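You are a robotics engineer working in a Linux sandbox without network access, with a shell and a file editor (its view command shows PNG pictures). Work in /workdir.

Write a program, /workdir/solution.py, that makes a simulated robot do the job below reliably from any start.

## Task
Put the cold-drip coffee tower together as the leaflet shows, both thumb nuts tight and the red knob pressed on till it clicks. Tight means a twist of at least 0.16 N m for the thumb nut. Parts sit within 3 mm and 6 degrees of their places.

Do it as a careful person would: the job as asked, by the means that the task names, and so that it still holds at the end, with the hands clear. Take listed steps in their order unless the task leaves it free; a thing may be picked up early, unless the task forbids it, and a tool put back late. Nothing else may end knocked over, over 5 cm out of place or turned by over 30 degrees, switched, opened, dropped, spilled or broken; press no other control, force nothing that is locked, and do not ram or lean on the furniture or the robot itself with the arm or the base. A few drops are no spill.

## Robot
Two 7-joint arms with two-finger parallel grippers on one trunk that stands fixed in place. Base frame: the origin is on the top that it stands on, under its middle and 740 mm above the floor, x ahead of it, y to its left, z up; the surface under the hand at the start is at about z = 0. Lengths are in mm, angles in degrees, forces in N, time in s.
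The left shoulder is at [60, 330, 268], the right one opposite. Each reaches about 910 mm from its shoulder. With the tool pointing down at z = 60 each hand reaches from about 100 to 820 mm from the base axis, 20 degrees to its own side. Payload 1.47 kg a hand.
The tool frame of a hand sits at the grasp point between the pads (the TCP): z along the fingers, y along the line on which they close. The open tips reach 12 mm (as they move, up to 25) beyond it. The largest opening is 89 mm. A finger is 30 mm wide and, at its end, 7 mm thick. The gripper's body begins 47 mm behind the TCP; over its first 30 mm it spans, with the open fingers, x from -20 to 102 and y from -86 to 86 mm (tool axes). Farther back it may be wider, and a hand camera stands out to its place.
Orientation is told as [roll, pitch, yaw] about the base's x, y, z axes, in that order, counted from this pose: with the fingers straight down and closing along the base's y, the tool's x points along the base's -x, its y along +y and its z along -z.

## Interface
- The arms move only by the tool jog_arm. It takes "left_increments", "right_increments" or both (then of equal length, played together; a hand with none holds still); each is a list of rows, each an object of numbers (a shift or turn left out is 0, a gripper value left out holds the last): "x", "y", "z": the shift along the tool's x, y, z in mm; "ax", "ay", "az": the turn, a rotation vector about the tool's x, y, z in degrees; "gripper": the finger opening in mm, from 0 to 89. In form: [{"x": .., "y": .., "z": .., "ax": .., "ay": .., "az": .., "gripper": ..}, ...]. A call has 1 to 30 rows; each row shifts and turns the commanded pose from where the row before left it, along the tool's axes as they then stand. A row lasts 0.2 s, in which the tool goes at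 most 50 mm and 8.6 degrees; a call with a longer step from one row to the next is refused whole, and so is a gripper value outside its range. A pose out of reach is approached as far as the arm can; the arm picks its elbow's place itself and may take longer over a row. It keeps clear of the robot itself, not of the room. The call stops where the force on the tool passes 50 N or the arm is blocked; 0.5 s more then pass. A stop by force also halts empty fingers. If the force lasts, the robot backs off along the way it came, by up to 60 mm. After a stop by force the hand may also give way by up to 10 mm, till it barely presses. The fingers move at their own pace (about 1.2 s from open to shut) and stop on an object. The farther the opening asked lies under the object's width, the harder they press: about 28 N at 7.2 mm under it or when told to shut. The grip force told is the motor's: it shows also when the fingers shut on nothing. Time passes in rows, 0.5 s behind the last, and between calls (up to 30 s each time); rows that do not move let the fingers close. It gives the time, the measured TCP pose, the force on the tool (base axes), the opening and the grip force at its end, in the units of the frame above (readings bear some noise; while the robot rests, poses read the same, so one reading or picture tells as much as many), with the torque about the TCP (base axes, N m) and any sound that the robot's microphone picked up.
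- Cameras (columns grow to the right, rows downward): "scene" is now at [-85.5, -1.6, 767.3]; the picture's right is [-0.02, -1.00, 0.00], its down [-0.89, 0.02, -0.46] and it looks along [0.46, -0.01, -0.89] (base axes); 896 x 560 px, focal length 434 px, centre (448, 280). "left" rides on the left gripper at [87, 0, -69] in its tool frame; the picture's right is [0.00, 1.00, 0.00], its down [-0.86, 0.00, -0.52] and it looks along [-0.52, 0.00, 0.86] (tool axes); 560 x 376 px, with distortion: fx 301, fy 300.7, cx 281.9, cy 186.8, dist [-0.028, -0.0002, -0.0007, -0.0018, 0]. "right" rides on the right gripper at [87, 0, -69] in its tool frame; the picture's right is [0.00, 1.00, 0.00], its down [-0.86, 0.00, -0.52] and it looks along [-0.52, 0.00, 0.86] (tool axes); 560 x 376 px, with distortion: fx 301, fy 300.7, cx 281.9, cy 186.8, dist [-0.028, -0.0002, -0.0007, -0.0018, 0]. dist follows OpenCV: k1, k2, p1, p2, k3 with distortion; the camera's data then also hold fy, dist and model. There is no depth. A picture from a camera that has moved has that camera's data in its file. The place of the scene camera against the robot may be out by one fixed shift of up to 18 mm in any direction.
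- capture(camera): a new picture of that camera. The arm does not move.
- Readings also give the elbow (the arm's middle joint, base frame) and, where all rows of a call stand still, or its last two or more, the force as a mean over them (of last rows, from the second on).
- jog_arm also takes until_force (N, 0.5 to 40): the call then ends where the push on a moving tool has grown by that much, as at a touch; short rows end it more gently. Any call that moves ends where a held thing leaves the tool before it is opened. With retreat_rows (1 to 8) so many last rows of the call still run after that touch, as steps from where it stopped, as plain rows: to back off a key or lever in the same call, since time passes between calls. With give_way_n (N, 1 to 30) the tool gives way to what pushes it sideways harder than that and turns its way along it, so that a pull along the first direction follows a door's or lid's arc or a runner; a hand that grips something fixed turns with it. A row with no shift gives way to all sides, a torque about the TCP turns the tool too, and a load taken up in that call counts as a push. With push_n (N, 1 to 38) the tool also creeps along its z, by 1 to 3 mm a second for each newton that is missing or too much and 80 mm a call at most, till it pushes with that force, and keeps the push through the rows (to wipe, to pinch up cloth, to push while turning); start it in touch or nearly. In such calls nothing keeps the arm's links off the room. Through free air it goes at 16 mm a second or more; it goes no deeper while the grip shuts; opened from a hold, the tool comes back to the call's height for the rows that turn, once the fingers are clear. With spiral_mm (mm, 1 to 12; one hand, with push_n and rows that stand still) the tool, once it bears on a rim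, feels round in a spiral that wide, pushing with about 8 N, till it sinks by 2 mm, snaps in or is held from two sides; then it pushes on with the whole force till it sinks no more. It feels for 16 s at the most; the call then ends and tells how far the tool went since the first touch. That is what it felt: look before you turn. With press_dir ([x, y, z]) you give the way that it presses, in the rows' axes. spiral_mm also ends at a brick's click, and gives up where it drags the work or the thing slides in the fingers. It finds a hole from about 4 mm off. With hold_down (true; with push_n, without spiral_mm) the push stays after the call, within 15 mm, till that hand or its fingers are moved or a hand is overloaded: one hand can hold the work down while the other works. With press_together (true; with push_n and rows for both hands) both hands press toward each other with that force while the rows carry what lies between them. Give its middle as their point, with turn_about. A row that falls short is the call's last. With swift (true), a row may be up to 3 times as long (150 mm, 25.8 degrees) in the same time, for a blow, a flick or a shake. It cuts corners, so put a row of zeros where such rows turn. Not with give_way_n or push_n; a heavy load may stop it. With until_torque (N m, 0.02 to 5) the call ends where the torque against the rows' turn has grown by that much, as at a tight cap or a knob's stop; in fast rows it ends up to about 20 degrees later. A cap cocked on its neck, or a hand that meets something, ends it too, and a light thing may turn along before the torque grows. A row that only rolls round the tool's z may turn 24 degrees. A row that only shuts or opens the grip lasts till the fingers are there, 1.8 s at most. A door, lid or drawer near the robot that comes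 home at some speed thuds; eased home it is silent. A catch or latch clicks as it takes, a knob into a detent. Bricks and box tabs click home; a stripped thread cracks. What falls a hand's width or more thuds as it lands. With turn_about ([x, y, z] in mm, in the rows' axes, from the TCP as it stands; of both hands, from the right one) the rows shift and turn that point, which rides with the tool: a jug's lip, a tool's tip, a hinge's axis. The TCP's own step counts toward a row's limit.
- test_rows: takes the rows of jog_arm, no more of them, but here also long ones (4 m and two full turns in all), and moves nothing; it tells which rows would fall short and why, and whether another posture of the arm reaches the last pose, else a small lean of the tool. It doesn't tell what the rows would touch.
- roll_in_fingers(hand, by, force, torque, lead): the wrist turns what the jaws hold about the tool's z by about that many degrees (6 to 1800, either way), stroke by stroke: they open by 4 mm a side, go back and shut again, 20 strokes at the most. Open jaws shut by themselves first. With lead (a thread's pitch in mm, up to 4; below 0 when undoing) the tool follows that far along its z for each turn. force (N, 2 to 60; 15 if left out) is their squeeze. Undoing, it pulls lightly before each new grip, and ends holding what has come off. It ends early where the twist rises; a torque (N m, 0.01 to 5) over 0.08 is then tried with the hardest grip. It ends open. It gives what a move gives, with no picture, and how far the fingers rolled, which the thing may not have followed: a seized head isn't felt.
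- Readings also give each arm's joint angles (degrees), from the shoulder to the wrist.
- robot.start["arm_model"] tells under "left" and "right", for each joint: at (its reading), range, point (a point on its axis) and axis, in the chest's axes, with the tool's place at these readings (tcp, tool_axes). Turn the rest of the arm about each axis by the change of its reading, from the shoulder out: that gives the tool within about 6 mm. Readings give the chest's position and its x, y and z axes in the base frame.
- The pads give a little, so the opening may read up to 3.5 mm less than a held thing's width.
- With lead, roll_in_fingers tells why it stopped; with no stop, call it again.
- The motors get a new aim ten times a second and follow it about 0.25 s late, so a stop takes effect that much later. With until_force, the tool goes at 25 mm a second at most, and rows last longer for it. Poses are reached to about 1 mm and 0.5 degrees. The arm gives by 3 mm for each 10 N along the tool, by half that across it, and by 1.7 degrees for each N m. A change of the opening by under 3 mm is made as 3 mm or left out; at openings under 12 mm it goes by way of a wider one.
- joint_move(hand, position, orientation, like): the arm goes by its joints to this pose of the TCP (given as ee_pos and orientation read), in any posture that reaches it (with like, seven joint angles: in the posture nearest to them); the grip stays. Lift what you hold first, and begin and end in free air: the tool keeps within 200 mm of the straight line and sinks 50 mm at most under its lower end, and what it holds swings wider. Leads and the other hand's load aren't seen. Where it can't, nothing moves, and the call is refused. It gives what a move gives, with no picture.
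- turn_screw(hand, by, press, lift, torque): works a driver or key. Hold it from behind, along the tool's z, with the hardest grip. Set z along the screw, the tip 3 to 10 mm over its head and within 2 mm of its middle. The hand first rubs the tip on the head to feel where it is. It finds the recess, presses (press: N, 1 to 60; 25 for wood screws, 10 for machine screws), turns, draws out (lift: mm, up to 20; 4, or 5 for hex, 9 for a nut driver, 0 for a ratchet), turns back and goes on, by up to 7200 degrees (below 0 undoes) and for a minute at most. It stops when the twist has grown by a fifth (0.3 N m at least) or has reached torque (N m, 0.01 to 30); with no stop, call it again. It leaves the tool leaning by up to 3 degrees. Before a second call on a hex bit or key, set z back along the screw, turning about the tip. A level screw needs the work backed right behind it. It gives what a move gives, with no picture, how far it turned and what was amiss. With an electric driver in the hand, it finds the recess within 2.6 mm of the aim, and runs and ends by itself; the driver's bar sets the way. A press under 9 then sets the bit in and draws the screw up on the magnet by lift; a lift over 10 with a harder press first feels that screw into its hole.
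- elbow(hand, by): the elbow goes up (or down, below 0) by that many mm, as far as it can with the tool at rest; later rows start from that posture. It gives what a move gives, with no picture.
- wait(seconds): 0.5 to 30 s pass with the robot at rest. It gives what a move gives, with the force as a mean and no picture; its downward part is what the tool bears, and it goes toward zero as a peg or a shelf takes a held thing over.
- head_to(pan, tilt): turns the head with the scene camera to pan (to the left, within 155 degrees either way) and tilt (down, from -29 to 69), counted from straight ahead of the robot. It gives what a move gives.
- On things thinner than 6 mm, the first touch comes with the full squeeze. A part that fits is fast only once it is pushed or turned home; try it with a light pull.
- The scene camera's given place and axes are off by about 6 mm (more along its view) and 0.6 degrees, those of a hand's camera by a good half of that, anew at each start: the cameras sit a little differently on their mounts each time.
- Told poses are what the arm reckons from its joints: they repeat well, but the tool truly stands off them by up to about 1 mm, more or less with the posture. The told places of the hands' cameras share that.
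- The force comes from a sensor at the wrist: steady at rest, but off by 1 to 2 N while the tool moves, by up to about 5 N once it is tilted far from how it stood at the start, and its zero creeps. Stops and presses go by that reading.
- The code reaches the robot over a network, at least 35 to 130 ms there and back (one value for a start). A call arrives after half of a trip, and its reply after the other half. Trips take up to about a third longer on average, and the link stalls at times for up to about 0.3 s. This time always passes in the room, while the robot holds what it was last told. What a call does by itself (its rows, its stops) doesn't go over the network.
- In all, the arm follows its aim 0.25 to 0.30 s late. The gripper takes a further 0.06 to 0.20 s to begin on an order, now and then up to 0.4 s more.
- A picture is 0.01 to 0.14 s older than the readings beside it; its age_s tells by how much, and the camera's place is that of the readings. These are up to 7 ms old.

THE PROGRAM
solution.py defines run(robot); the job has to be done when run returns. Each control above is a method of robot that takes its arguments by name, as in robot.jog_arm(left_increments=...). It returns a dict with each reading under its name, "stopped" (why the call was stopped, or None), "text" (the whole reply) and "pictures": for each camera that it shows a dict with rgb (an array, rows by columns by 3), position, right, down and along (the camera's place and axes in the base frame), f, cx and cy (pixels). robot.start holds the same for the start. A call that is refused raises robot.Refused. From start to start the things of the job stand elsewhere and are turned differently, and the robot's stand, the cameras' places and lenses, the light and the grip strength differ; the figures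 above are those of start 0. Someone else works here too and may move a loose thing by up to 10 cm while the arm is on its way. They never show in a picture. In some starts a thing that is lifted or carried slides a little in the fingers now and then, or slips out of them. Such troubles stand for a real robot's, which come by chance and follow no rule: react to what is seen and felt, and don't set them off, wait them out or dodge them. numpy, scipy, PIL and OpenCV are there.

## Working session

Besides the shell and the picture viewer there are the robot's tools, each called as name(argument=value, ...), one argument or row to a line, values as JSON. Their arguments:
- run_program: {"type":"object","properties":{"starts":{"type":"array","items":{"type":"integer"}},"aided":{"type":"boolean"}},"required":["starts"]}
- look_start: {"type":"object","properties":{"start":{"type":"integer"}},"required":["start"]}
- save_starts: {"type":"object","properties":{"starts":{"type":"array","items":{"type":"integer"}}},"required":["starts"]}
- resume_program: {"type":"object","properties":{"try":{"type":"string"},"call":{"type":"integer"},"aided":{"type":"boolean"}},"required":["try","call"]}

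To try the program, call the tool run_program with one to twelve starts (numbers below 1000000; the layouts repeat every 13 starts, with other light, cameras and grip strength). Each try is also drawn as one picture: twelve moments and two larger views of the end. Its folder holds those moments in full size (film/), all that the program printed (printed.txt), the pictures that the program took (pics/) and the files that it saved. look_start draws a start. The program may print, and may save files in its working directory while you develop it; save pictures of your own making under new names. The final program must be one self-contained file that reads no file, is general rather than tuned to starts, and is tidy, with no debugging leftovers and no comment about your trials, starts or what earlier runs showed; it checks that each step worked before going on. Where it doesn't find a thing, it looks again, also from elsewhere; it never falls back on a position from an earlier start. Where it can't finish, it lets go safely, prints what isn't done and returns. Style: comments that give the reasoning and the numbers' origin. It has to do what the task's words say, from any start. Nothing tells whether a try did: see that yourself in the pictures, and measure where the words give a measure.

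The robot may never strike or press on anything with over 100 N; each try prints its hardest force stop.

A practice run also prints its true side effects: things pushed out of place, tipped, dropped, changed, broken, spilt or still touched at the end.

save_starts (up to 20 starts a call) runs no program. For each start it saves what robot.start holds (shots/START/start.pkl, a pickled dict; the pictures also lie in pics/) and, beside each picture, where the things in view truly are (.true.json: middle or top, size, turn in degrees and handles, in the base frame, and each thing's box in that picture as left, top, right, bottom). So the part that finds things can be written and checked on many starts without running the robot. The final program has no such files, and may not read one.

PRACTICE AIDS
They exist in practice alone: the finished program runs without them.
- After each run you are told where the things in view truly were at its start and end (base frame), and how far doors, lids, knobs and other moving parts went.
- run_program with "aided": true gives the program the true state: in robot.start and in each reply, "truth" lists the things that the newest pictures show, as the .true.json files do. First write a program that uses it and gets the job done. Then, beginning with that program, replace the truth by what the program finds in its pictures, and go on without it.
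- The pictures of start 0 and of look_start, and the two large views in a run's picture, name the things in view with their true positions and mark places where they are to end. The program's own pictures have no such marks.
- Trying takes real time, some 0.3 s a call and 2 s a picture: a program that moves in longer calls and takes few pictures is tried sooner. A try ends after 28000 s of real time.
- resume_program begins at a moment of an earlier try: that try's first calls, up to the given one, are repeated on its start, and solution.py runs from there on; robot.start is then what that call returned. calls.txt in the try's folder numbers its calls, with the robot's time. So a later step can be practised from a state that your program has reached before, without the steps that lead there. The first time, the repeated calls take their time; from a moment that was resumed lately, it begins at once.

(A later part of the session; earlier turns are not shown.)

View /workdir/tmp/sheet0.png

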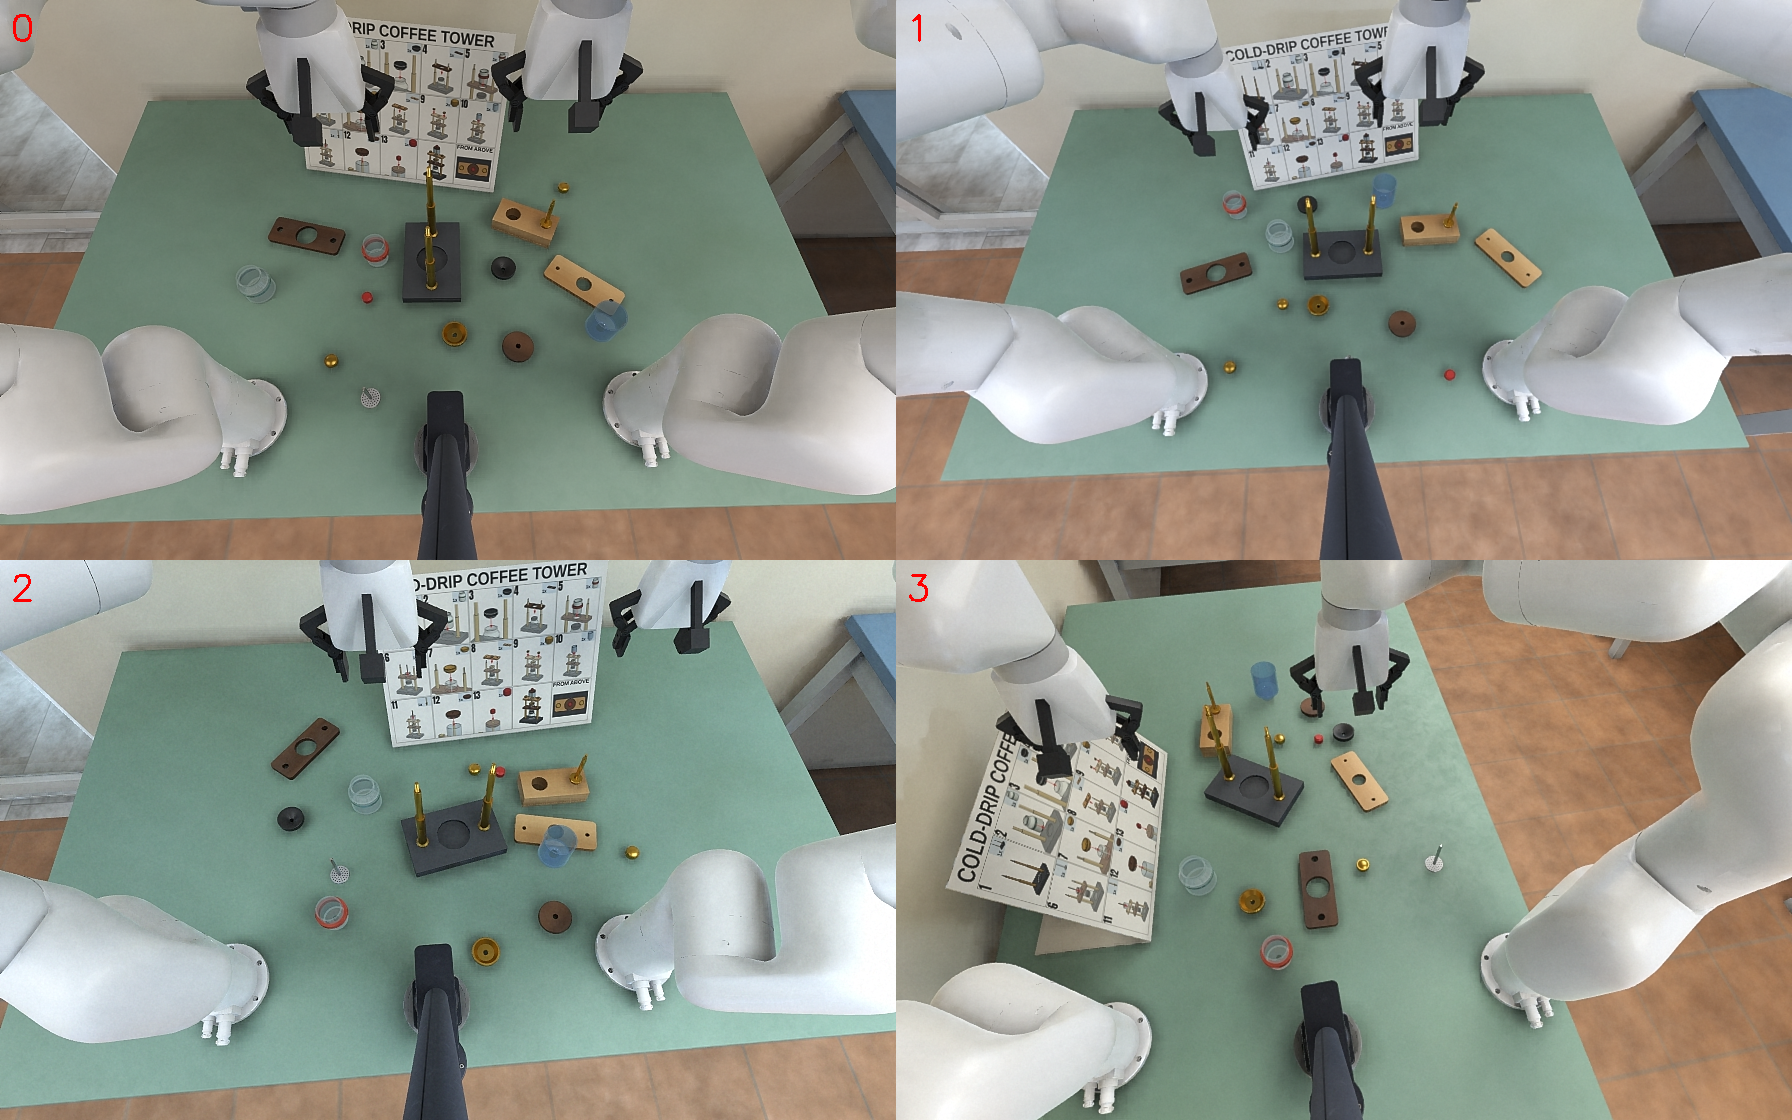

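View /workdir/tmp/sheet1.png

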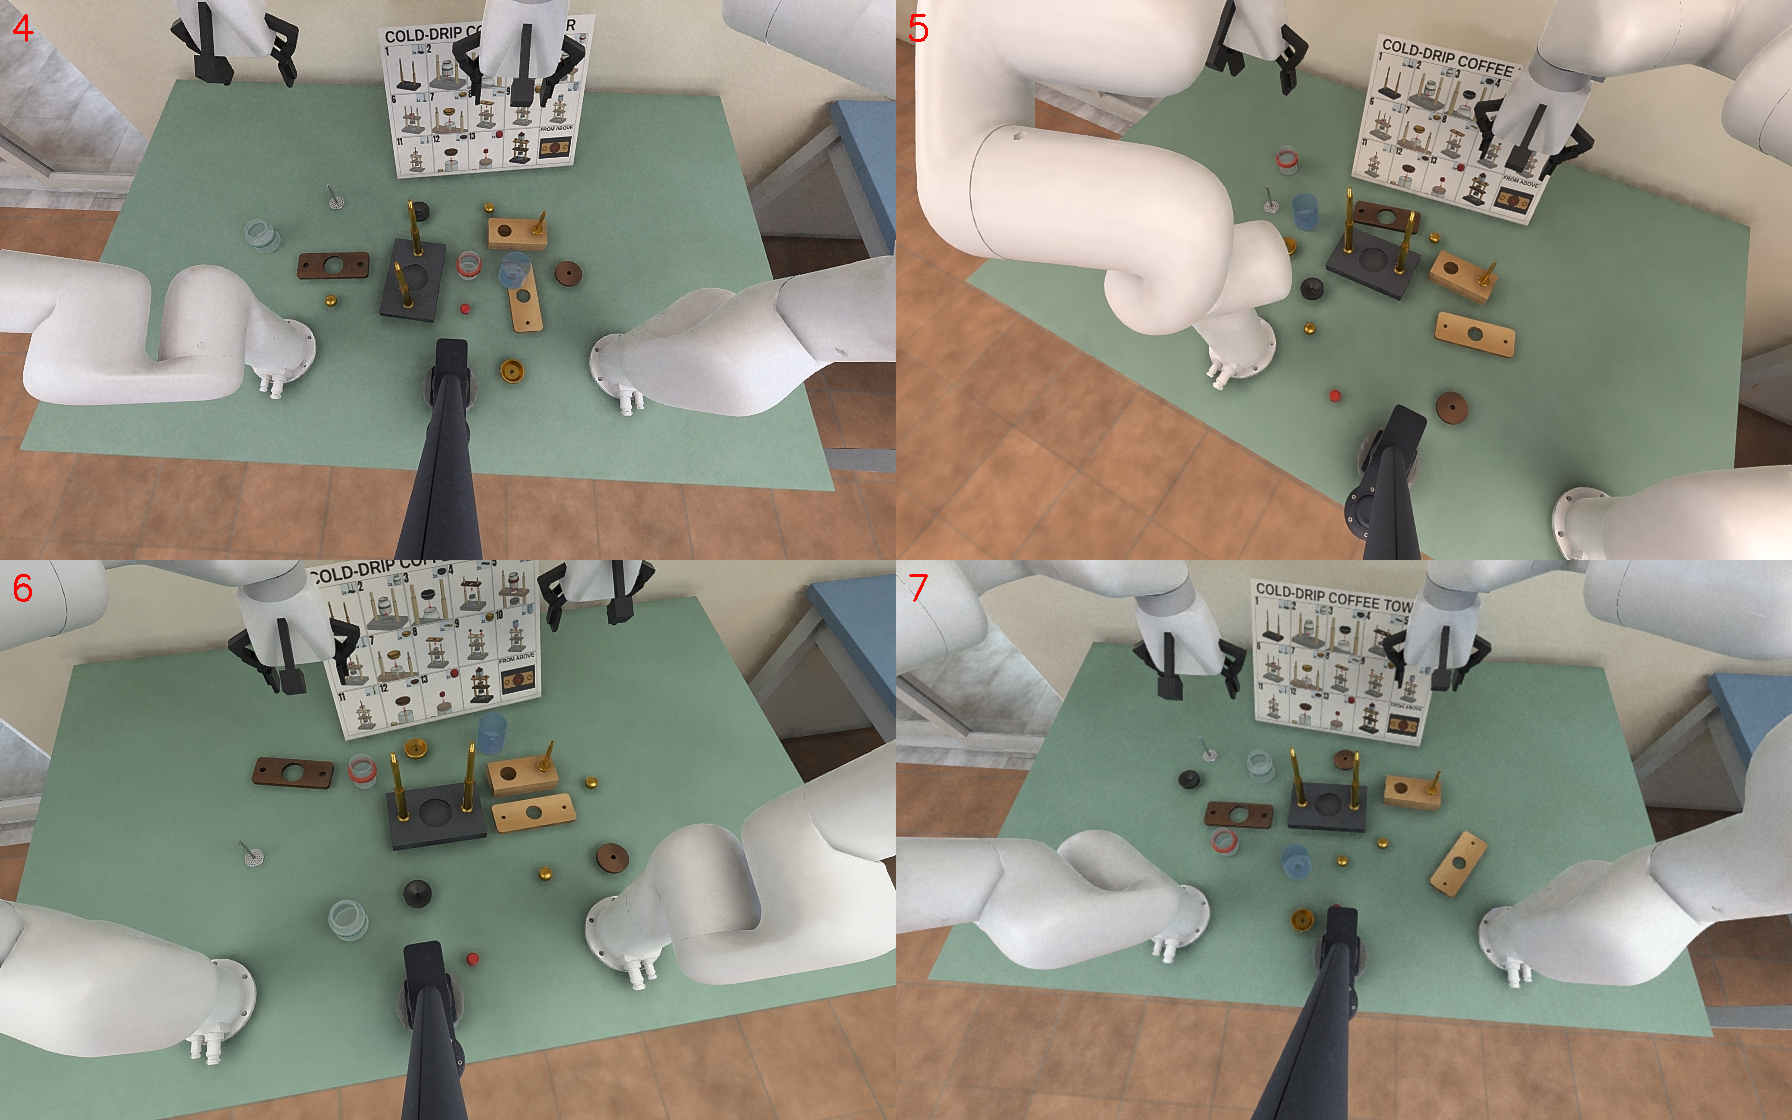

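View /workdir/tmp/sheet2.png

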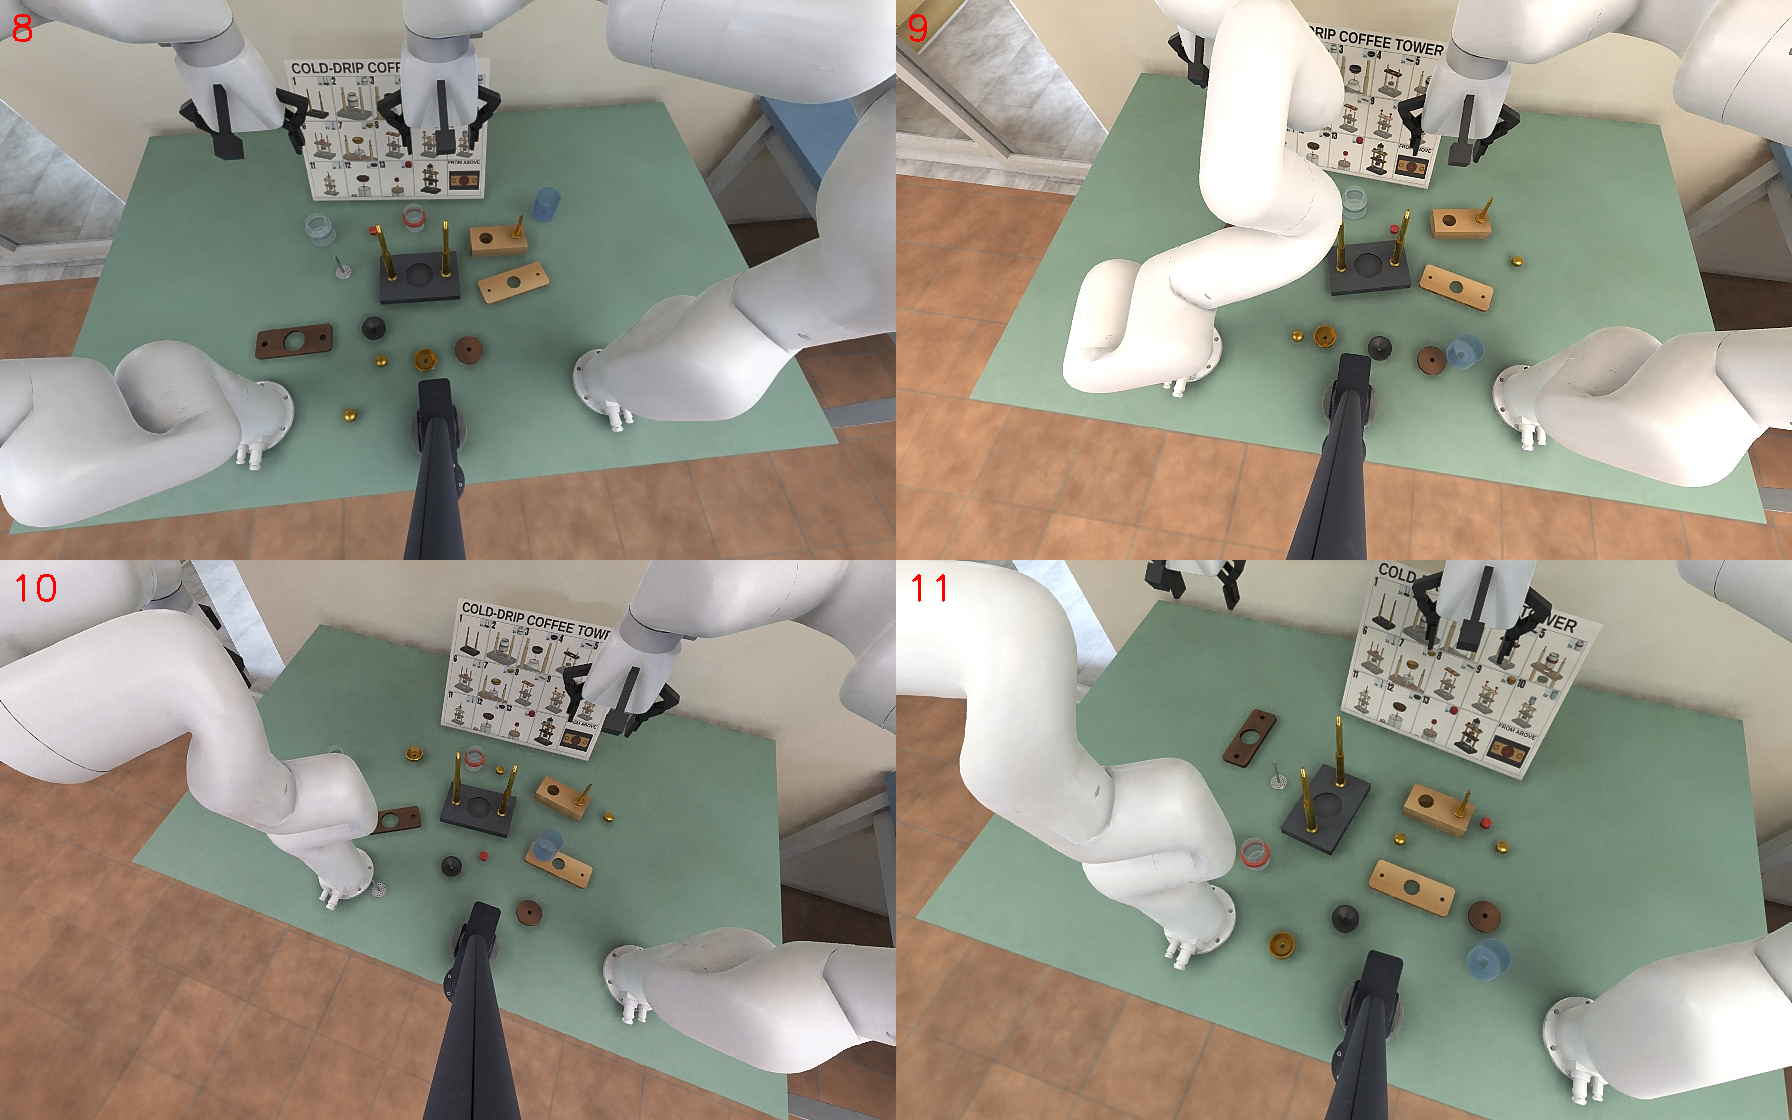

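```bash
cd /workdir; mkdir -p dev; cat > dev/base.py <<'E'
import numpy as np, cv2, pickle, time
from scipy.spatial.transform import Rotation as Rot
DOWN = np.diag([-1.0, 1.0, -1.0])
def rpy2R(o): return Rot.from_euler('xyz', o, degrees=True).as_matrix() @ DOWN
def R2rpy(R): return Rot.from_matrix(R @ DOWN).as_euler('xyz', degrees=True)
def Rz(a): return Rot.from_euler('z', a, degrees=True).as_matrix()
CAM_P = np.array([87., 0, -69])
CAM_R = np.array([[0,1,0],[-0.8562,0,-0.5166],[-0.5166,0,0.8562]]).T
class Bot:
    def __init__(s, robot):
        s.r = robot; s.last = robot.start; s.n = 0
    def pose(s, h): return np.array(s.last[h+'_ee_pos'], float), rpy2R(s.last[h+'_orientation'])
    def rows(s, h, p, R, step=45, astep=8, grip=None):
        p0, R0 = s.pose(h)
        rv = Rot.from_matrix(R0.T @ R).as_rotvec(degrees=True)
        n = max(1, int(np.ceil(max(np.linalg.norm(p-p0)/step, np.linalg.norm(rv)/astep))))
        out = []; Rc = R0
        for i in range(n):
            d = Rc.T @ ((p-p0)/n); a = rv/n
            row = dict(x=d[0], y=d[1], z=d[2], ax=a[0], ay=a[1], az=a[2])
            row = {k: float(v) for k, v in row.items()}
            if grip is not None: row['gripper'] = grip
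            out.append(row); Rc = Rc @ Rot.from_rotvec(a, degrees=True).as_matrix()
        return out
    def move(s, h, p, R, step=45, astep=8, grip=None, **kw):
        rows = s.rows(h, np.array(p, float), R, step, astep, grip)
        for i in range(0, len(rows), 30):
            s.last = s.r.jog_arm(**{h+'_increments': rows[i:i+30]}, **kw)
            if s.last['stopped']: print('STOP', s.last['stopped']); break
        q, Q = s.pose(h)
        print(h, 'at', q, s.last[h+'_orientation'], 'err', np.round(q-p,1), 'j', s.last[h+'_joint angles'], 't', s.last['t'])
        return s.last
    def look(s, h, eye, at, right, **kw):
        z = np.array(at, float)-eye; z /= np.linalg.norm(z)
        x = np.array(right, float); x -= z*(x@z); x /= np.linalg.norm(x)
        R = np.array([x, np.cross(z, x), z]).T @ CAM_R.T
        return s.move(h, np.array(eye)-R@CAM_P, R, **kw)
    def cap(s, c, name=None):
        o = s.r.capture(camera=c)
        pickle.dump(o, open('cap_%s.pkl' % (name or '%03d' % s.n), 'wb')); s.n += 1
        return o
E
cat dev/base.py > solution.py; cat >> solution.py <<'E'
def run(robot):
    b = Bot(robot)
    T = {t['name']: t for t in robot.start['truth']} if isinstance(robot.start['truth'], list) else robot.start['truth']
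    print(type(robot.start['truth']), dir(robot))
    L = T['leaflet']; c = np.array(L['centre']); yaw = np.radians(L['yaw'])
    u = np.array([np.cos(yaw), np.sin(yaw), 0]); back = np.array([-u[1], u[0], 0])
    o = b.move('right', [300, -380, 380], DOWN)
    print(o['text']); print(o.keys(), list(o['pictures']))
    up = back*0.5+np.array([0,0,0.866]); nrm = -back*0.866+np.array([0,0,0.5])
    for v in (60, -20, -95):
        for a in (-140, 0, 140):
            at = c+u*a+up*v-back*20
            eye = at+(-back*0.70+np.array([0,0,0.71]))*(215 if v>-50 else 240)
            b.look('left', eye, at, -u)
            b.cap('left')
    b.cap('scene')
E
```

```text
(no output)
```

run_program(
  starts=[8],
  aided=true,
)

```text
start 8: the program ran to its end; ended at 20 s after 20 calls; force stops 0; side effects: none; picture: runs/003_start8/film.png
truly, at the start (base frame, mm): tower base middle [317.0, 15.0, 109.0], turned -91.0 degrees; glass carafe middle [452.0, 232.0, 31.0], turned 10.0 degrees; drip funnel middle [209.0, 115.0, 9.0], turned -105.0 degrees; walnut shelf middle [200.0, 277.0, 5.0], turned -89.0 degrees; grounds cylinder middle [462.0, 16.0, 29.0], turned -2.0 degrees; stemmed filter middle [352.0, 183.0, 36.0], turned -5.0 degrees; spreader dish middle [133.0, 15.0, 8.0], turned 138.0 degrees; beech shelf middle [287.0, -189.0, 5.0], turned 104.0 degrees; water tank middle [457.0, -287.0, 39.0], turned -118.0 degrees; drip valve middle [391.0, -209.0, 60.0], turned -91.0 degrees; tank lid middle [145.0, -73.0, 8.0], turned 5.0 degrees; thumb nut middle [140.0, 101.0, 9.0], turned -16.0 degrees; thumb nut middle [43.0, 161.0, 9.0], turned 80.0 degrees; valve knob middle [452.0, 114.0, 8.0], turned 11.0 degrees; draining holder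 middle [392.0, -169.0, 16.0], turned -91.0 degrees; leaflet middle [638.0, 45.0, 133.0], turned -95.0 degrees
truly, at the end (base frame, mm): tower base middle [317.0, 15.0, 109.0], turned -91.0 degrees; glass carafe middle [452.0, 232.0, 31.0], turned 10.0 degrees; drip funnel middle [209.0, 115.0, 9.0], turned -105.0 degrees; walnut shelf middle [200.0, 277.0, 5.0], turned -89.0 degrees; grounds cylinder middle [462.0, 16.0, 29.0], turned -2.0 degrees; stemmed filter middle [352.0, 183.0, 36.0], turned -5.0 degrees; spreader dish middle [133.0, 15.0, 8.0], turned 138.0 degrees; beech shelf middle [287.0, -189.0, 5.0], turned 104.0 degrees; water tank middle [457.0, -287.0, 39.0], turned -118.0 degrees; drip valve middle [391.0, -209.0, 60.0], turned -91.0 degrees; tank lid middle [145.0, -73.0, 8.0], turned 5.0 degrees; thumb nut middle [140.0, 101.0, 9.0], turned -16.0 degrees; thumb nut middle [43.0, 161.0, 9.0], turned 80.0 degrees; valve knob middle [452.0, 114.0, 8.0], turned 11.0 degrees; draining holder middle [392.0, -169.0, 16.0], turned -91.0 degrees; leaflet middle [638.0, 45.0, 133.0], turned -95.0 degrees
'__weakref__', '_answer', '_n', 'start']
right at [ 300.9 -379.   380.3] [0.1, 0.0, -0.1] err [0.9 1.  0.3] j [37.2, -51.8, -25.1, 126.6, -19.8, 101.6, -163.1] t 3.1
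t: 3.1
left_ee_pos: [405.0, 224.3, 326.0]
left_orientation: [0.0, 0.0, 0.1]
left_force: [-0.1, 0.3, -0.1]
left_wrist_torque: [-0.04, -0.01, 0.0]
left_grip_width: 88.8
left_gripper_force: 0.1
left_joint angles: [54.4, -27.1, -29.4, 122.9, -13.1, 81.4, -150.1]
left_elbow: [27.1, 420.8, 550.0]
right_ee_pos: [300.9, -379.0, 380.3]
right_orientation: [0.1, 0.0, -0.1]
right_force: [0.0, 0.2, -0.3]
right_wrist_torque: [-0.03, 0.0, 0.0]
right_grip_width: 88.8
right_gripper_force: 0.1
right_joint angles: [37.2, -51.8, -25.1, 126.6, -19.8, 101.6, -163.1]
right_elbow: [-85.9, -469.1, 487.0]
right joints allow a turn about the tool's z of: [360.0, -90.0]
chest position: [0.1, -0.0, 267.9]
chest axes: [[1.0, 0.0, 0.0], [0.0, 1.0, 0.0], [0.0, 0.0, 1.0]]
head pan, tilt: [-5.3, 63.3]
dict_keys(['stopped', 'text', 't', 'left_ee_pos', 'left_orientation', 'left_force', 'left_wrist_torque', 'left_grip_width', 'left_gripper_force', 'left_joint angles', 'left_elbow', 'right_ee_pos', 'right_orientation', 'right_force', 'right_wrist_torque', 'right_grip_width', 'right_gripper_force', 'right_joint angles', 'right_elbow', "right joints allow a turn about the tool's z of", 'chest position', 'chest axes', 'head pan, tilt', 'truth', 'pictures']) []
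left at [610.6 188.1 291.4] [0.0, -13.4, -4.8] err [0.1 0.2 0.6] j [52.4, 9.3, -40.0, 101.6, 4.7, 58.1, -173.3] t 4.7
left at [597.5  48.1 290.2] [0.0, -13.6, -5.1] err [-0.8 -0.4 -0.6] j [59.7, 18.5, -35.8, 90.8, 6.6, 61.5, -161.1] t 6.2
left at [586.3 -89.6 291. ] [0.0, -13.6, -5.1] err [0.2 1.4 0.2] j [60.7, 35.4, -31.3, 65.6, 11.1, 71.5, -151.4] t 7.7
left at [570.1 190.  221.1] [-0.2, -13.6, -5.2] err [-0.6 -1.4 -0.4] j [56.0, 3.4, -40.5, 119.2, -0.1, 44.8, -169.4] t 9.8
left at [559.4  53.6 221.3] [0.1, -13.3, -4.8] err [ 0.9  1.6 -0.2] j [64.5, 13.6, -36.5, 108.0, 3.2, 48.9, -157.0] t 12.2
left at [546.2 -88.4 221.2] [0.1, -13.3, -4.8] err [-0.1 -0.9 -0.3] j [67.3, 29.2, -31.0, 86.5, 8.0, 57.3, -147.4] t 14.5
left at [517.4 196.4 174.6] [0.0, -13.6, -5.4] err [1.5 0.2 0.3] j [56.3, -4.0, -39.0, 134.0, -8.8, 36.0, -161.9] t 16.6
left at [504.3  56.1 174.4] [0.2, -13.5, -4.7] err [ 0.6 -0.6  0.1] j [70.1, 7.3, -37.3, 123.0, -3.5, 39.5, -148.7] t 18.1
left at [490.8 -82.5 174.7] [-0.2, -13.3, -5.1] err [-0.7  0.2  0.4] j [73.0, 22.5, -30.3, 103.5, 3.7, 46.5, -141.7] t 19.9
```

```bash
cd /workdir; ls runs/003_start8 runs/003_start8/pics; head -c 1500 runs/003_start8/printed.txt; cat runs/003_start8/calls.txt | head; python3 - <<'E'
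import pickle,cv2,numpy as np
ims=[pickle.load(open(f'runs/003_start8/cap_{i:03d}.pkl','rb'))['pictures']['left']['rgb'][::-1,::-1,::-1] for i in range(9)]
cv2.imwrite('tmp/a.png',np.vstack([np.hstack(ims[3*i:3*i+3]) for i in range(3)]))
E
```

```text
runs/003_start8:
calls.txt
cap_000.pkl
cap_001.pkl
cap_002.pkl
cap_003.pkl
cap_004.pkl
cap_005.pkl
cap_006.pkl
cap_007.pkl
cap_008.pkl
cap_009.pkl
film
film.png
pics
printed.txt
solution.py

runs/003_start8/pics:
000_left.json
000_left.png
000_right.json
000_right.png
000_scene.json
000_scene.png
003_left.json
003_left.png
006_left.json
006_left.png
008_left.json
008_left.png
010_left.json
010_left.png
013_left.json
013_left.png
015_left.json
015_left.png
017_left.json
017_left.png
020_left.json
020_left.png
022_left.json
022_left.png
023_scene.json
023_scene.png
<class 'list'> ['Refused', '__class__', '__copy__', '__deepcopy__', '__delattr__', '__dict__', '__dir__', '__doc__', '__eq__', '__firstlineno__', '__format__', '__ge__', '__getattr__', '__getattribute__', '__getstate__', '__gt__', '__hash__', '__init__', '__init_subclass__', '__le__', '__lt__', '__module__', '__ne__', '__new__', '__reduce__', '__reduce_ex__', '__repr__', '__setattr__', '__sizeof__', '__static_attributes__', '__str__', '__subclasshook__', '__weakref__', '_answer', '_n', 'start']
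right at [ 300.9 -379.   380.3] [0.1, 0.0, -0.1] err [0.9 1.  0.3] j [37.2, -51.8, -25.1, 126.6, -19.8, 101.6, -163.1] t 3.1
t: 3.1
left_ee_pos: [405.0, 224.3, 326.0]
left_orientation: [0.0, 0.0, 0.1]
left_force: [-0.1, 0.3, -0.1]
left_wrist_torque: [-0.04, -0.01, 0.0]
left_grip_width: 88.8
left_gripper_force: 0.1
left_joint angles: [54.4, -27.1, -29.4, 122.9, -13.1, 81.4, -150.1]
left_elbow: [27.1, 420.8, 550.0]
right_ee_pos: [300.9, -379.0, 380.3]
right_orientation: [0.1, 0.0, -0.1]
right_force: [0.0, 0.2, -0.3]
right_wrist_torque: [-0.03, 0.0, 0.0]
right_grip_width: 88.8
right_gripper_force: 0.1
right_joint angles: [37.2, -51.8, -25.1, 126.6, -19.8, 101.6, -163.1]
right_elbow: [-85.9, -469.1, 487.0]
right joints allow a turn about the tool's z of: [360.0, -90.0]
chest position: [0.1, -0.0, 267.9]
chest axes: [[1.0, 0.0, 0.0], [0.0, 1.0, 0.0], [0.0, 0.0, 1.0]]
head pan, tilt: [-5.3, 63.3]
dict_keys(['stopped', 'text', 't', 'left_ee_pos', 'left_orientation', 'left_force', 'left_wrist_1 3.1 s jog_arm
2 4.7 s jog_arm
3 4.8 s capture
4 6.2 s jog_arm
5 6.3 s capture
6 7.7 s jog_arm
7 7.8 s capture
8 9.8 s jog_arm
9 9.9 s capture
10 12.2 s jog_arm
```

View /workdir/tmp/a.png

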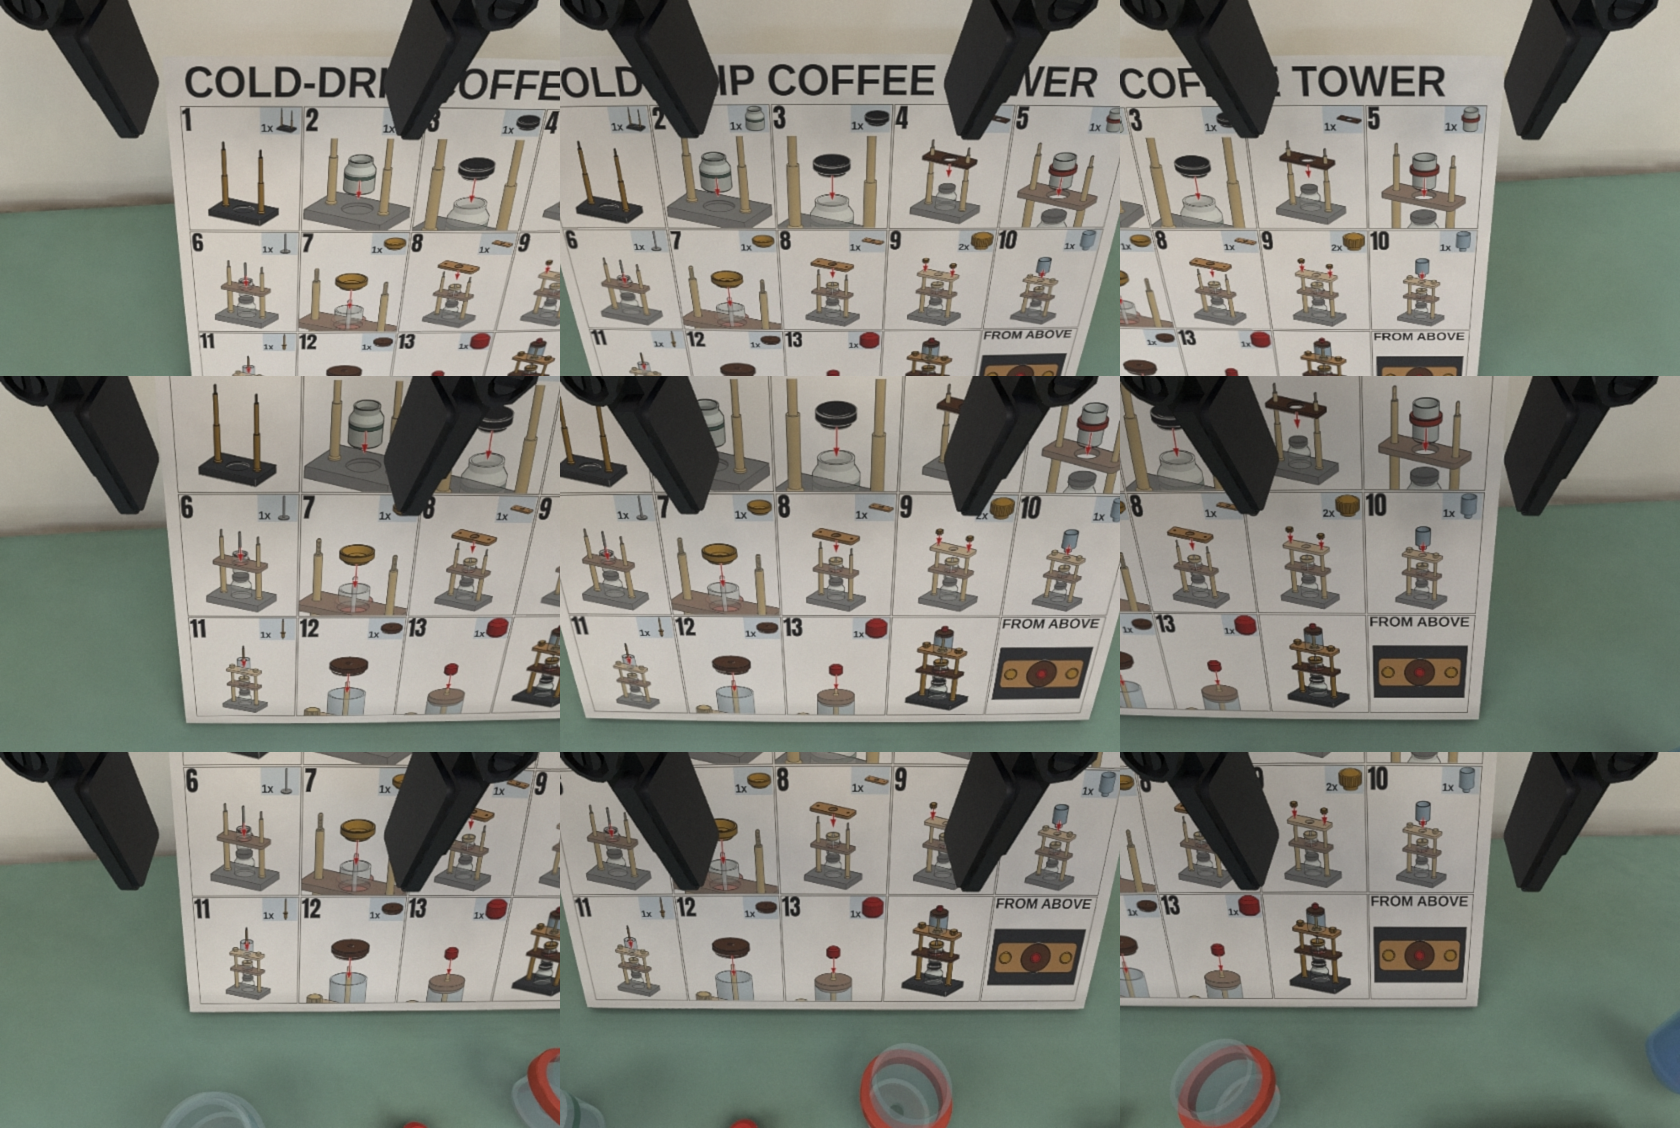

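```bash
cd /workdir; cat dev/base.py > solution.py; cat >> solution.py <<'E'
def run(robot):
    b = Bot(robot)
    b.move('left', [420, 120, 380], Rz(-90)@DOWN)
    b.move('right', [330, -420, 200], DOWN)
    for g in (89, 75, 60, 45, 30, 15, 0):
        b.move('right', [330, -420, 34], DOWN, grip=g)
        b.last = robot.jog_arm(right_increments=[{'gripper': g}])
        o = b.move('right', [330, -420, 4], DOWN, step=2, until_force=3)
        o = robot.wait(seconds=0.5); b.last = o
        print('G', g, o['right_grip_width'], o['right_ee_pos'], o['right_force'])
    b.move('right', [330, -420, 330], DOWN, grip=89)
    b.look('right', np.array([420., -170, 440]), [420, 120, 440], [-1, 0, 0])
    for yaw in (-90, 0, 90):
        b.move('left', [420, 120, 380], Rz(yaw)@DOWN)
        for g in (89, 58, 24):
            b.last = robot.jog_arm(left_increments=[{'gripper': g}])
            b.cap('right', f'h_{yaw}_{g}')
    for g in (89, 70, 58, 46, 24, 6, 0):
        b.last = robot.jog_arm(left_increments=[{'gripper': g}])
        b.cap('left', f'f_{g}')
    print(robot.test_rows(left_increments=[{'x': 900}, {'z': 300}]))
E
```

```text
(no output)
```

run_program(
  starts=[8],
)

```text
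start 8: the program ran to its end; ended at 83 s after 68 calls; force stops 0; side effects: none; picture: runs/004_start8/film.png
truly, at the start (base frame, mm): tower base middle [317.0, 15.0, 109.0], turned -91.0 degrees; glass carafe middle [452.0, 232.0, 31.0], turned 10.0 degrees; drip funnel middle [209.0, 115.0, 9.0], turned -105.0 degrees; walnut shelf middle [200.0, 277.0, 5.0], turned -89.0 degrees; grounds cylinder middle [462.0, 16.0, 29.0], turned -2.0 degrees; stemmed filter middle [352.0, 183.0, 36.0], turned -5.0 degrees; spreader dish middle [133.0, 15.0, 8.0], turned 138.0 degrees; beech shelf middle [287.0, -189.0, 5.0], turned 104.0 degrees; water tank middle [457.0, -287.0, 39.0], turned -118.0 degrees; drip valve middle [391.0, -209.0, 60.0], turned -91.0 degrees; tank lid middle [145.0, -73.0, 8.0], turned 5.0 degrees; thumb nut middle [140.0, 101.0, 9.0], turned -16.0 degrees; thumb nut middle [43.0, 161.0, 9.0], turned 80.0 degrees; valve knob middle [452.0, 114.0, 8.0], turned 11.0 degrees; draining holder middle [392.0, -169.0, 16.0], turned -91.0 degrees; leaflet middle [638.0, 45.0, 133.0], turned -95.0 degrees
truly, at the end (base frame, mm): tower base middle [317.0, 15.0, 109.0], turned -91.0 degrees; glass carafe middle [452.0, 232.0, 31.0], turned 10.0 degrees; drip funnel middle [209.0, 115.0, 9.0], turned -105.0 degrees; walnut shelf middle [200.0, 277.0, 5.0], turned -89.0 degrees; grounds cylinder middle [462.0, 16.0, 29.0], turned -2.0 degrees; stemmed filter middle [352.0, 183.0, 36.0], turned -5.0 degrees; spreader dish middle [133.0, 15.0, 8.0], turned 138.0 degrees; beech shelf middle [287.0, -189.0, 5.0], turned 104.0 degrees; water tank middle [457.0, -287.0, 39.0], turned -118.0 degrees; drip valve middle [391.0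, -209.0, 60.0], turned -91.0 degrees; tank lid middle [145.0, -73.0, 8.0], turned 5.0 degrees; thumb nut middle [140.0, 101.0, 9.0], turned -16.0 degrees; thumb nut middle [43.0, 161.0, 9.0], turned 80.0 degrees; valve knob middle [452.0, 114.0, 8.0], turned 11.0 degrees; leaflet middle [638.0, 45.0, 133.0], turned -95.0 degrees
9.7
G 45 45.2 [329.7, -420.2, 23.8] [0.2, -0.1, 0.4]
right at [ 330.  -420.    34.1] [0.2, -0.1, -0.1] err [0.  0.  0.1] j [47.0, -26.7, -76.7, 163.0, -50.3, 34.3, -163.2] t 32.2
STOP stopped in row 7 (right hand): the force on the tool changed by as much as was asked; the commanded pose now lies on the row's line, as far along as the tool got
right at [ 330.2 -420.1   24.9] [0.1, -0.1, -0.1] err [ 0.2 -0.1 20.9] j [50.6, -23.8, -80.8, 163.0, -50.3, 31.0, -163.3] t 35.0
G 30 30.0 [330.1, -420.1, 25.0] [-0.1, -0.3, 0.5]
right at [ 330.  -420.1   33.4] [0.1, -0.1, -0.1] err [ 0.  -0.1 -0.6] j [47.2, -26.4, -76.9, 163.0, -50.3, 34.1, -163.2] t 37.4
STOP stopped in row 6 (right hand): the force on the tool changed by as much as was asked; the commanded pose now lies on the row's line, as far along as the tool got
right at [ 329.8 -420.3   25.2] [0.1, 0.0, -0.1] err [-0.2 -0.3 21.2] j [50.3, -23.8, -80.5, 163.1, -50.3, 31.1, -163.3] t 40.1
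G 15 15.2 [329.9, -420.2, 25.3] [-0.2, 0.1, 0.3]
right at [ 330.  -420.    33.6] [0.1, -0.1, -0.1] err [ 0.   0.  -0.4] j [47.2, -26.3, -76.8, 163.0, -50.2, 34.1, -163.3] t 42.6
STOP stopped in row 7 (right hand): the force on the tool changed by as much as was asked; the commanded pose now lies on the row's line, as far along as the tool got
right at [ 330.  -419.8   24.4] [0.1, 0.0, -0.1] err [ 0.   0.2 20.4] j [50.9, -23.4, -80.9, 163.1, -50.1, 30.7, -163.4] t 45.4
G 0 0.0 [330.0, -419.8, 24.4] [-0.2, 0.1, 0.4]
right at [ 330.3 -418.9  329.8] [-0.3, -0.1, 0.0] err [ 0.3  1.1 -0.2] j [43.7, -54.4, -36.6, 131.3, -29.5, 96.1, -163.1] t 48.5
right at [416.8 -77.3 475.4] [3.2, -57.5, 84.9] err [ -3.2 -11.3  -3.4] j [175.1, -113.5, -4.9, 115.8, -87.3, 117.8, -175.5] t 52.9
left at [420.1 121.8 379. ] [-0.1, 0.0, -88.6] err [ 0.1  1.8 -1. ] j [174.9, -91.1, -24.3, 94.3, -82.9, 155.5, -175.4] t 53.7
left at [420.  120.2 380.3] [0.2, -0.1, -0.1] err [0.  0.2 0.3] j [151.9, -74.9, -45.2, 96.4, -64.1, 130.5, -95.9] t 60.6
left at [419.6 120.  380.3] [-0.1, 0.1, 90.3] err [-0.4  0.   0.3] j [141.3, -64.4, -52.6, 98.3, -54.8, 118.5, -12.1] t 68.7
{'stopped': None, 'text': 'left hand would fall short: row 1, 2 (row 1: joint 1 at its end (1 is at the shoulder); short by 709.0 mm and 0.0 degrees; no clear posture reaches the last pose from here)', 'left hand would fall short': 'row 1, 2 (row 1: joint 1 at its end (1 is at the shoulder); short by 709.0 mm and 0.0 degrees; no clear posture reaches the last pose from here)', 'pictures': {}}
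```

```bash
cd /workdir; grep '^G' runs/004_start8/printed.txt; grep -v '^G\|STOP' runs/004_start8/printed.txt | head -3; python3 - <<'E'
import pickle,cv2,numpy as np
L=lambda n,c: pickle.load(open(f'runs/004_start8/cap_{n}.pkl','rb'))['pictures'][c]['rgb'][:,:,::-1]
rows=[np.hstack([L(f'h_{y}_{g}','right')[::-1,::-1] for y in (-90,0,90)]) for g in (89,24)]
rows.append(np.hstack([L(f'f_{g}','left') for g in (58,24,0)]))
cv2.imwrite('tmp/a.png',np.vstack(rows))
E
```

```text
G 89 88.8 [329.4, -420.4, 12.6] [0.7, -0.1, 0.7]
G 75 75.2 [330.2, -420.0, 17.5] [0.1, 0.4, 1.2]
G 60 60.0 [330.1, -419.7, 21.1] [0.4, 0.1, 0.7]
G 45 45.2 [329.7, -420.2, 23.8] [0.2, -0.1, 0.4]
G 30 30.0 [330.1, -420.1, 25.0] [-0.1, -0.3, 0.5]
G 15 15.2 [329.9, -420.2, 25.3] [-0.2, 0.1, 0.3]
G 0 0.0 [330.0, -419.8, 24.4] [-0.2, 0.1, 0.4]
left at [420.3 121.3 378.5] [-0.2, 0.0, -88.6] err [ 0.3  1.3 -1.5] j [175.1, -91.2, -24.2, 94.3, -83.0, 155.6, -175.4] t 3.2
right at [ 331.5 -420.1  201. ] [0.1, 0.0, -0.1] err [ 1.5 -0.1  1. ] j [30.3, -48.9, -41.7, 151.3, -31.7, 72.2, -169.2] t 6.5
right at [ 329.2 -420.3   34.2] [0.2, 0.3, 0.3] err [-0.8 -0.3  0.2] j [45.9, -24.9, -75.1, 163.2, -47.5, 33.4, -165.6] t 7.9
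```

View /workdir/tmp/a.png

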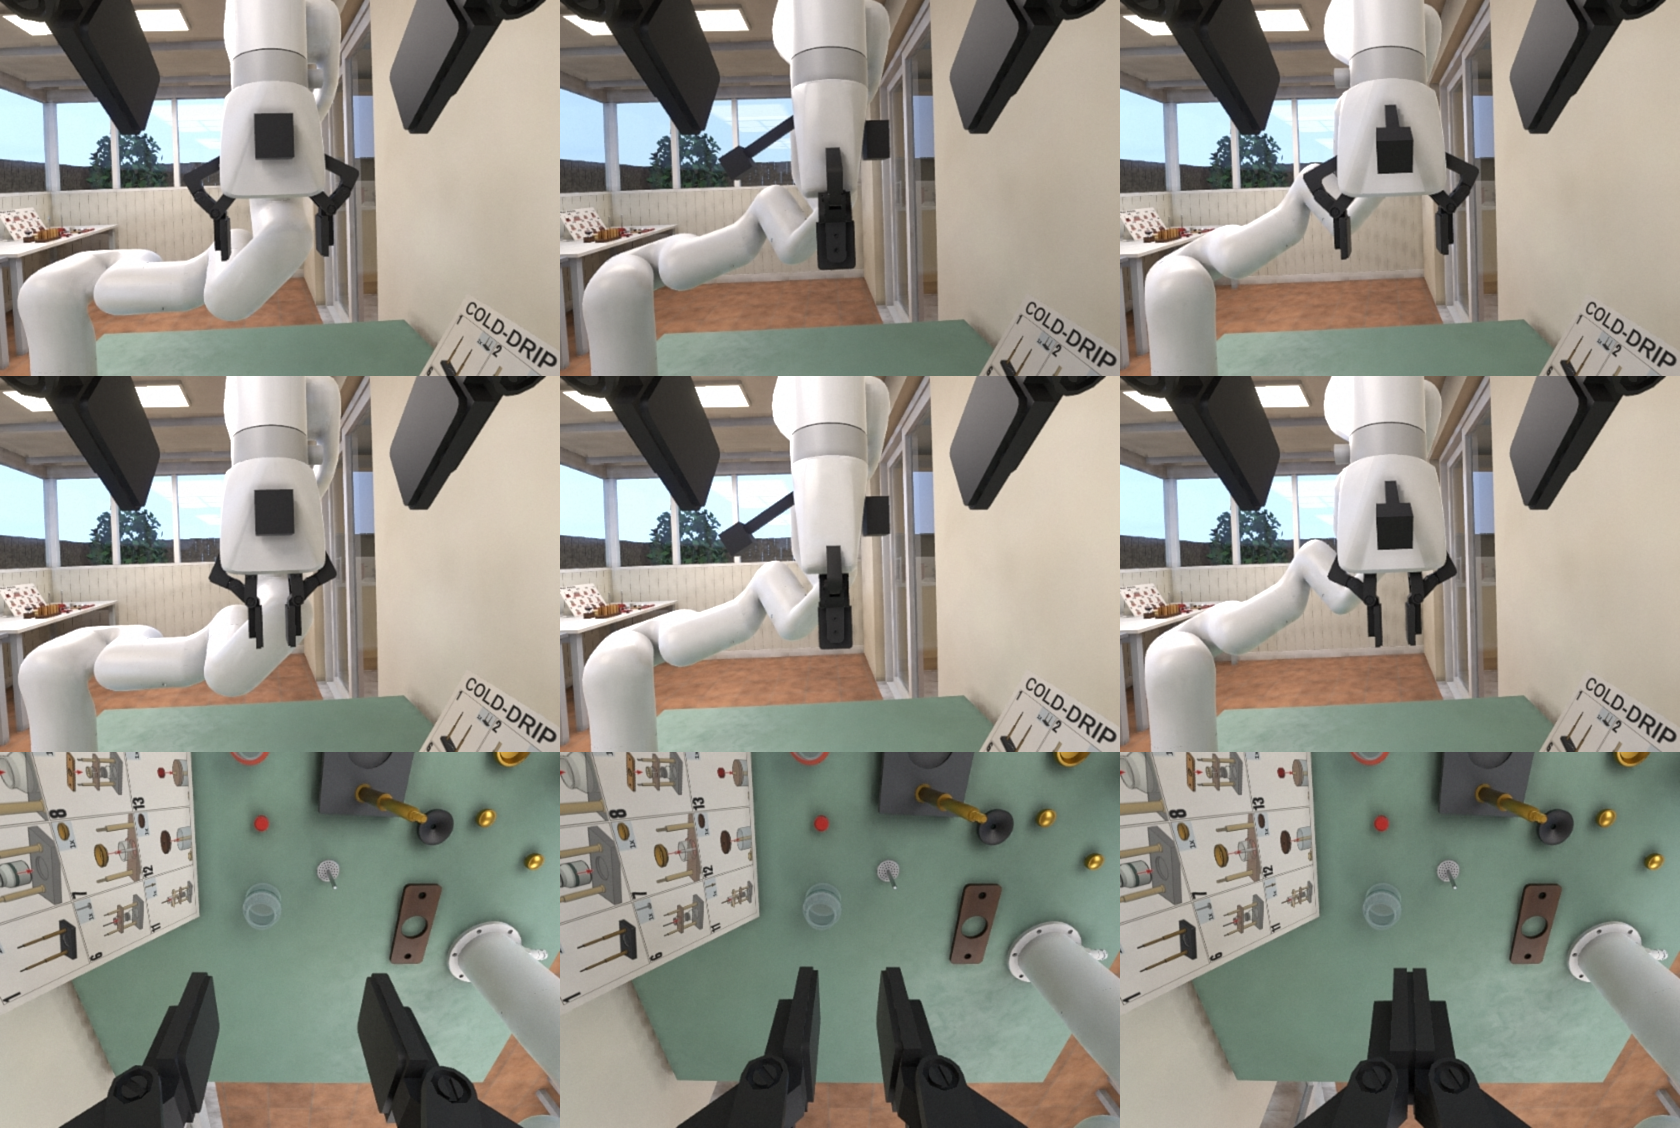

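```bash
cd /workdir; cat > dev/viz.py <<'E'
import pickle,cv2,numpy as np,sys
sys.path.insert(0,'/workdir/dev')
from base import *
def proj(p,X):
    X=np.asarray(X,float); d=X-p['position']
    z=d@p['along']; x=d@p['right']/z; y=d@p['down']/z
    if 'dist' in p:
        k1,k2,p1,p2,k3=p['dist']; r=x*x+y*y; g=1+k1*r+k2*r*r+k3*r**3
        x,y=x*g+2*p1*x*y+p2*(r+2*x*x), y*g+p1*(r+2*y*y)+2*p2*x*y
    return np.stack([p['cx']+p['f']*x,p['cy']+p.get('fy',p['f'])*y],-1)
def rect(p,o,u,v,ur,vr,s=4,grid=10):
    a=np.arange(ur[0],ur[1],1/s); b=np.arange(vr[0],vr[1],1/s)
    X=np.asarray(o)+a[None,:,None]*np.asarray(u)+b[:,None,None]*np.asarray(v)
    m=proj(p,X).astype(np.float32)
    im=cv2.remap(np.ascontiguousarray(p['rgb'][:,:,::-1]),m[...,0],m[...,1],cv2.INTER_CUBIC)
    if grid:
        ov=im.copy()
        for g in range(int(np.ceil(ur[0]/grid))*grid,int(ur[1]),grid):
            x=int(round((g-ur[0])*s)); cv2.line(ov,(x,0),(x,9999),(0,0,255) if g==0 else (255,255,0),1)
            if g%(2*grid)==0: cv2.putText(im,str(g),(x+1,11),0,.4,(0,0,255),1); cv2.putText(ov,str(g),(x+1,11),0,.4,(0,0,255),1)
        for g in range(int(np.ceil(vr[0]/grid))*grid,int(vr[1]),grid):
            y=int(round((g-vr[0])*s)); cv2.line(ov,(0,y),(9999,y),(0,0,255) if g==0 else (255,255,0),1)
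            if g%(2*grid)==0: cv2.putText(im,str(g),(1,y-1),0,.4,(0,0,255),1); cv2.putText(ov,str(g),(1,y-1),0,.4,(0,0,255),1)
        im=cv2.addWeighted(im,.7,ov,.3,0)
    return im
def load(run,n): return pickle.load(open(f'/workdir/runs/{run}/cap_{n}.pkl','rb'))
E
python3 - <<'E'
import sys; sys.path.insert(0,'dev')
from viz import *
ims=[]
for n,ax,ur in (('h_0_58',0,(-70,115)),('h_90_89',1,(-95,95)),('h_90_24',1,(-70,70))):
    o=load('004_start8',n); R=rpy2R(o['left_orientation'])
    ims.append(rect(o['pictures']['right'],o['left_ee_pos'],R[:,ax],R[:,2],ur,(-200,35),s=3.5))
cv2.imwrite('tmp/a.png',np.hstack(ims))
E
```

```text
Traceback (most recent call last):
  File "<stdin>", line 5, in <module>
KeyError: 'left_orientation'
```

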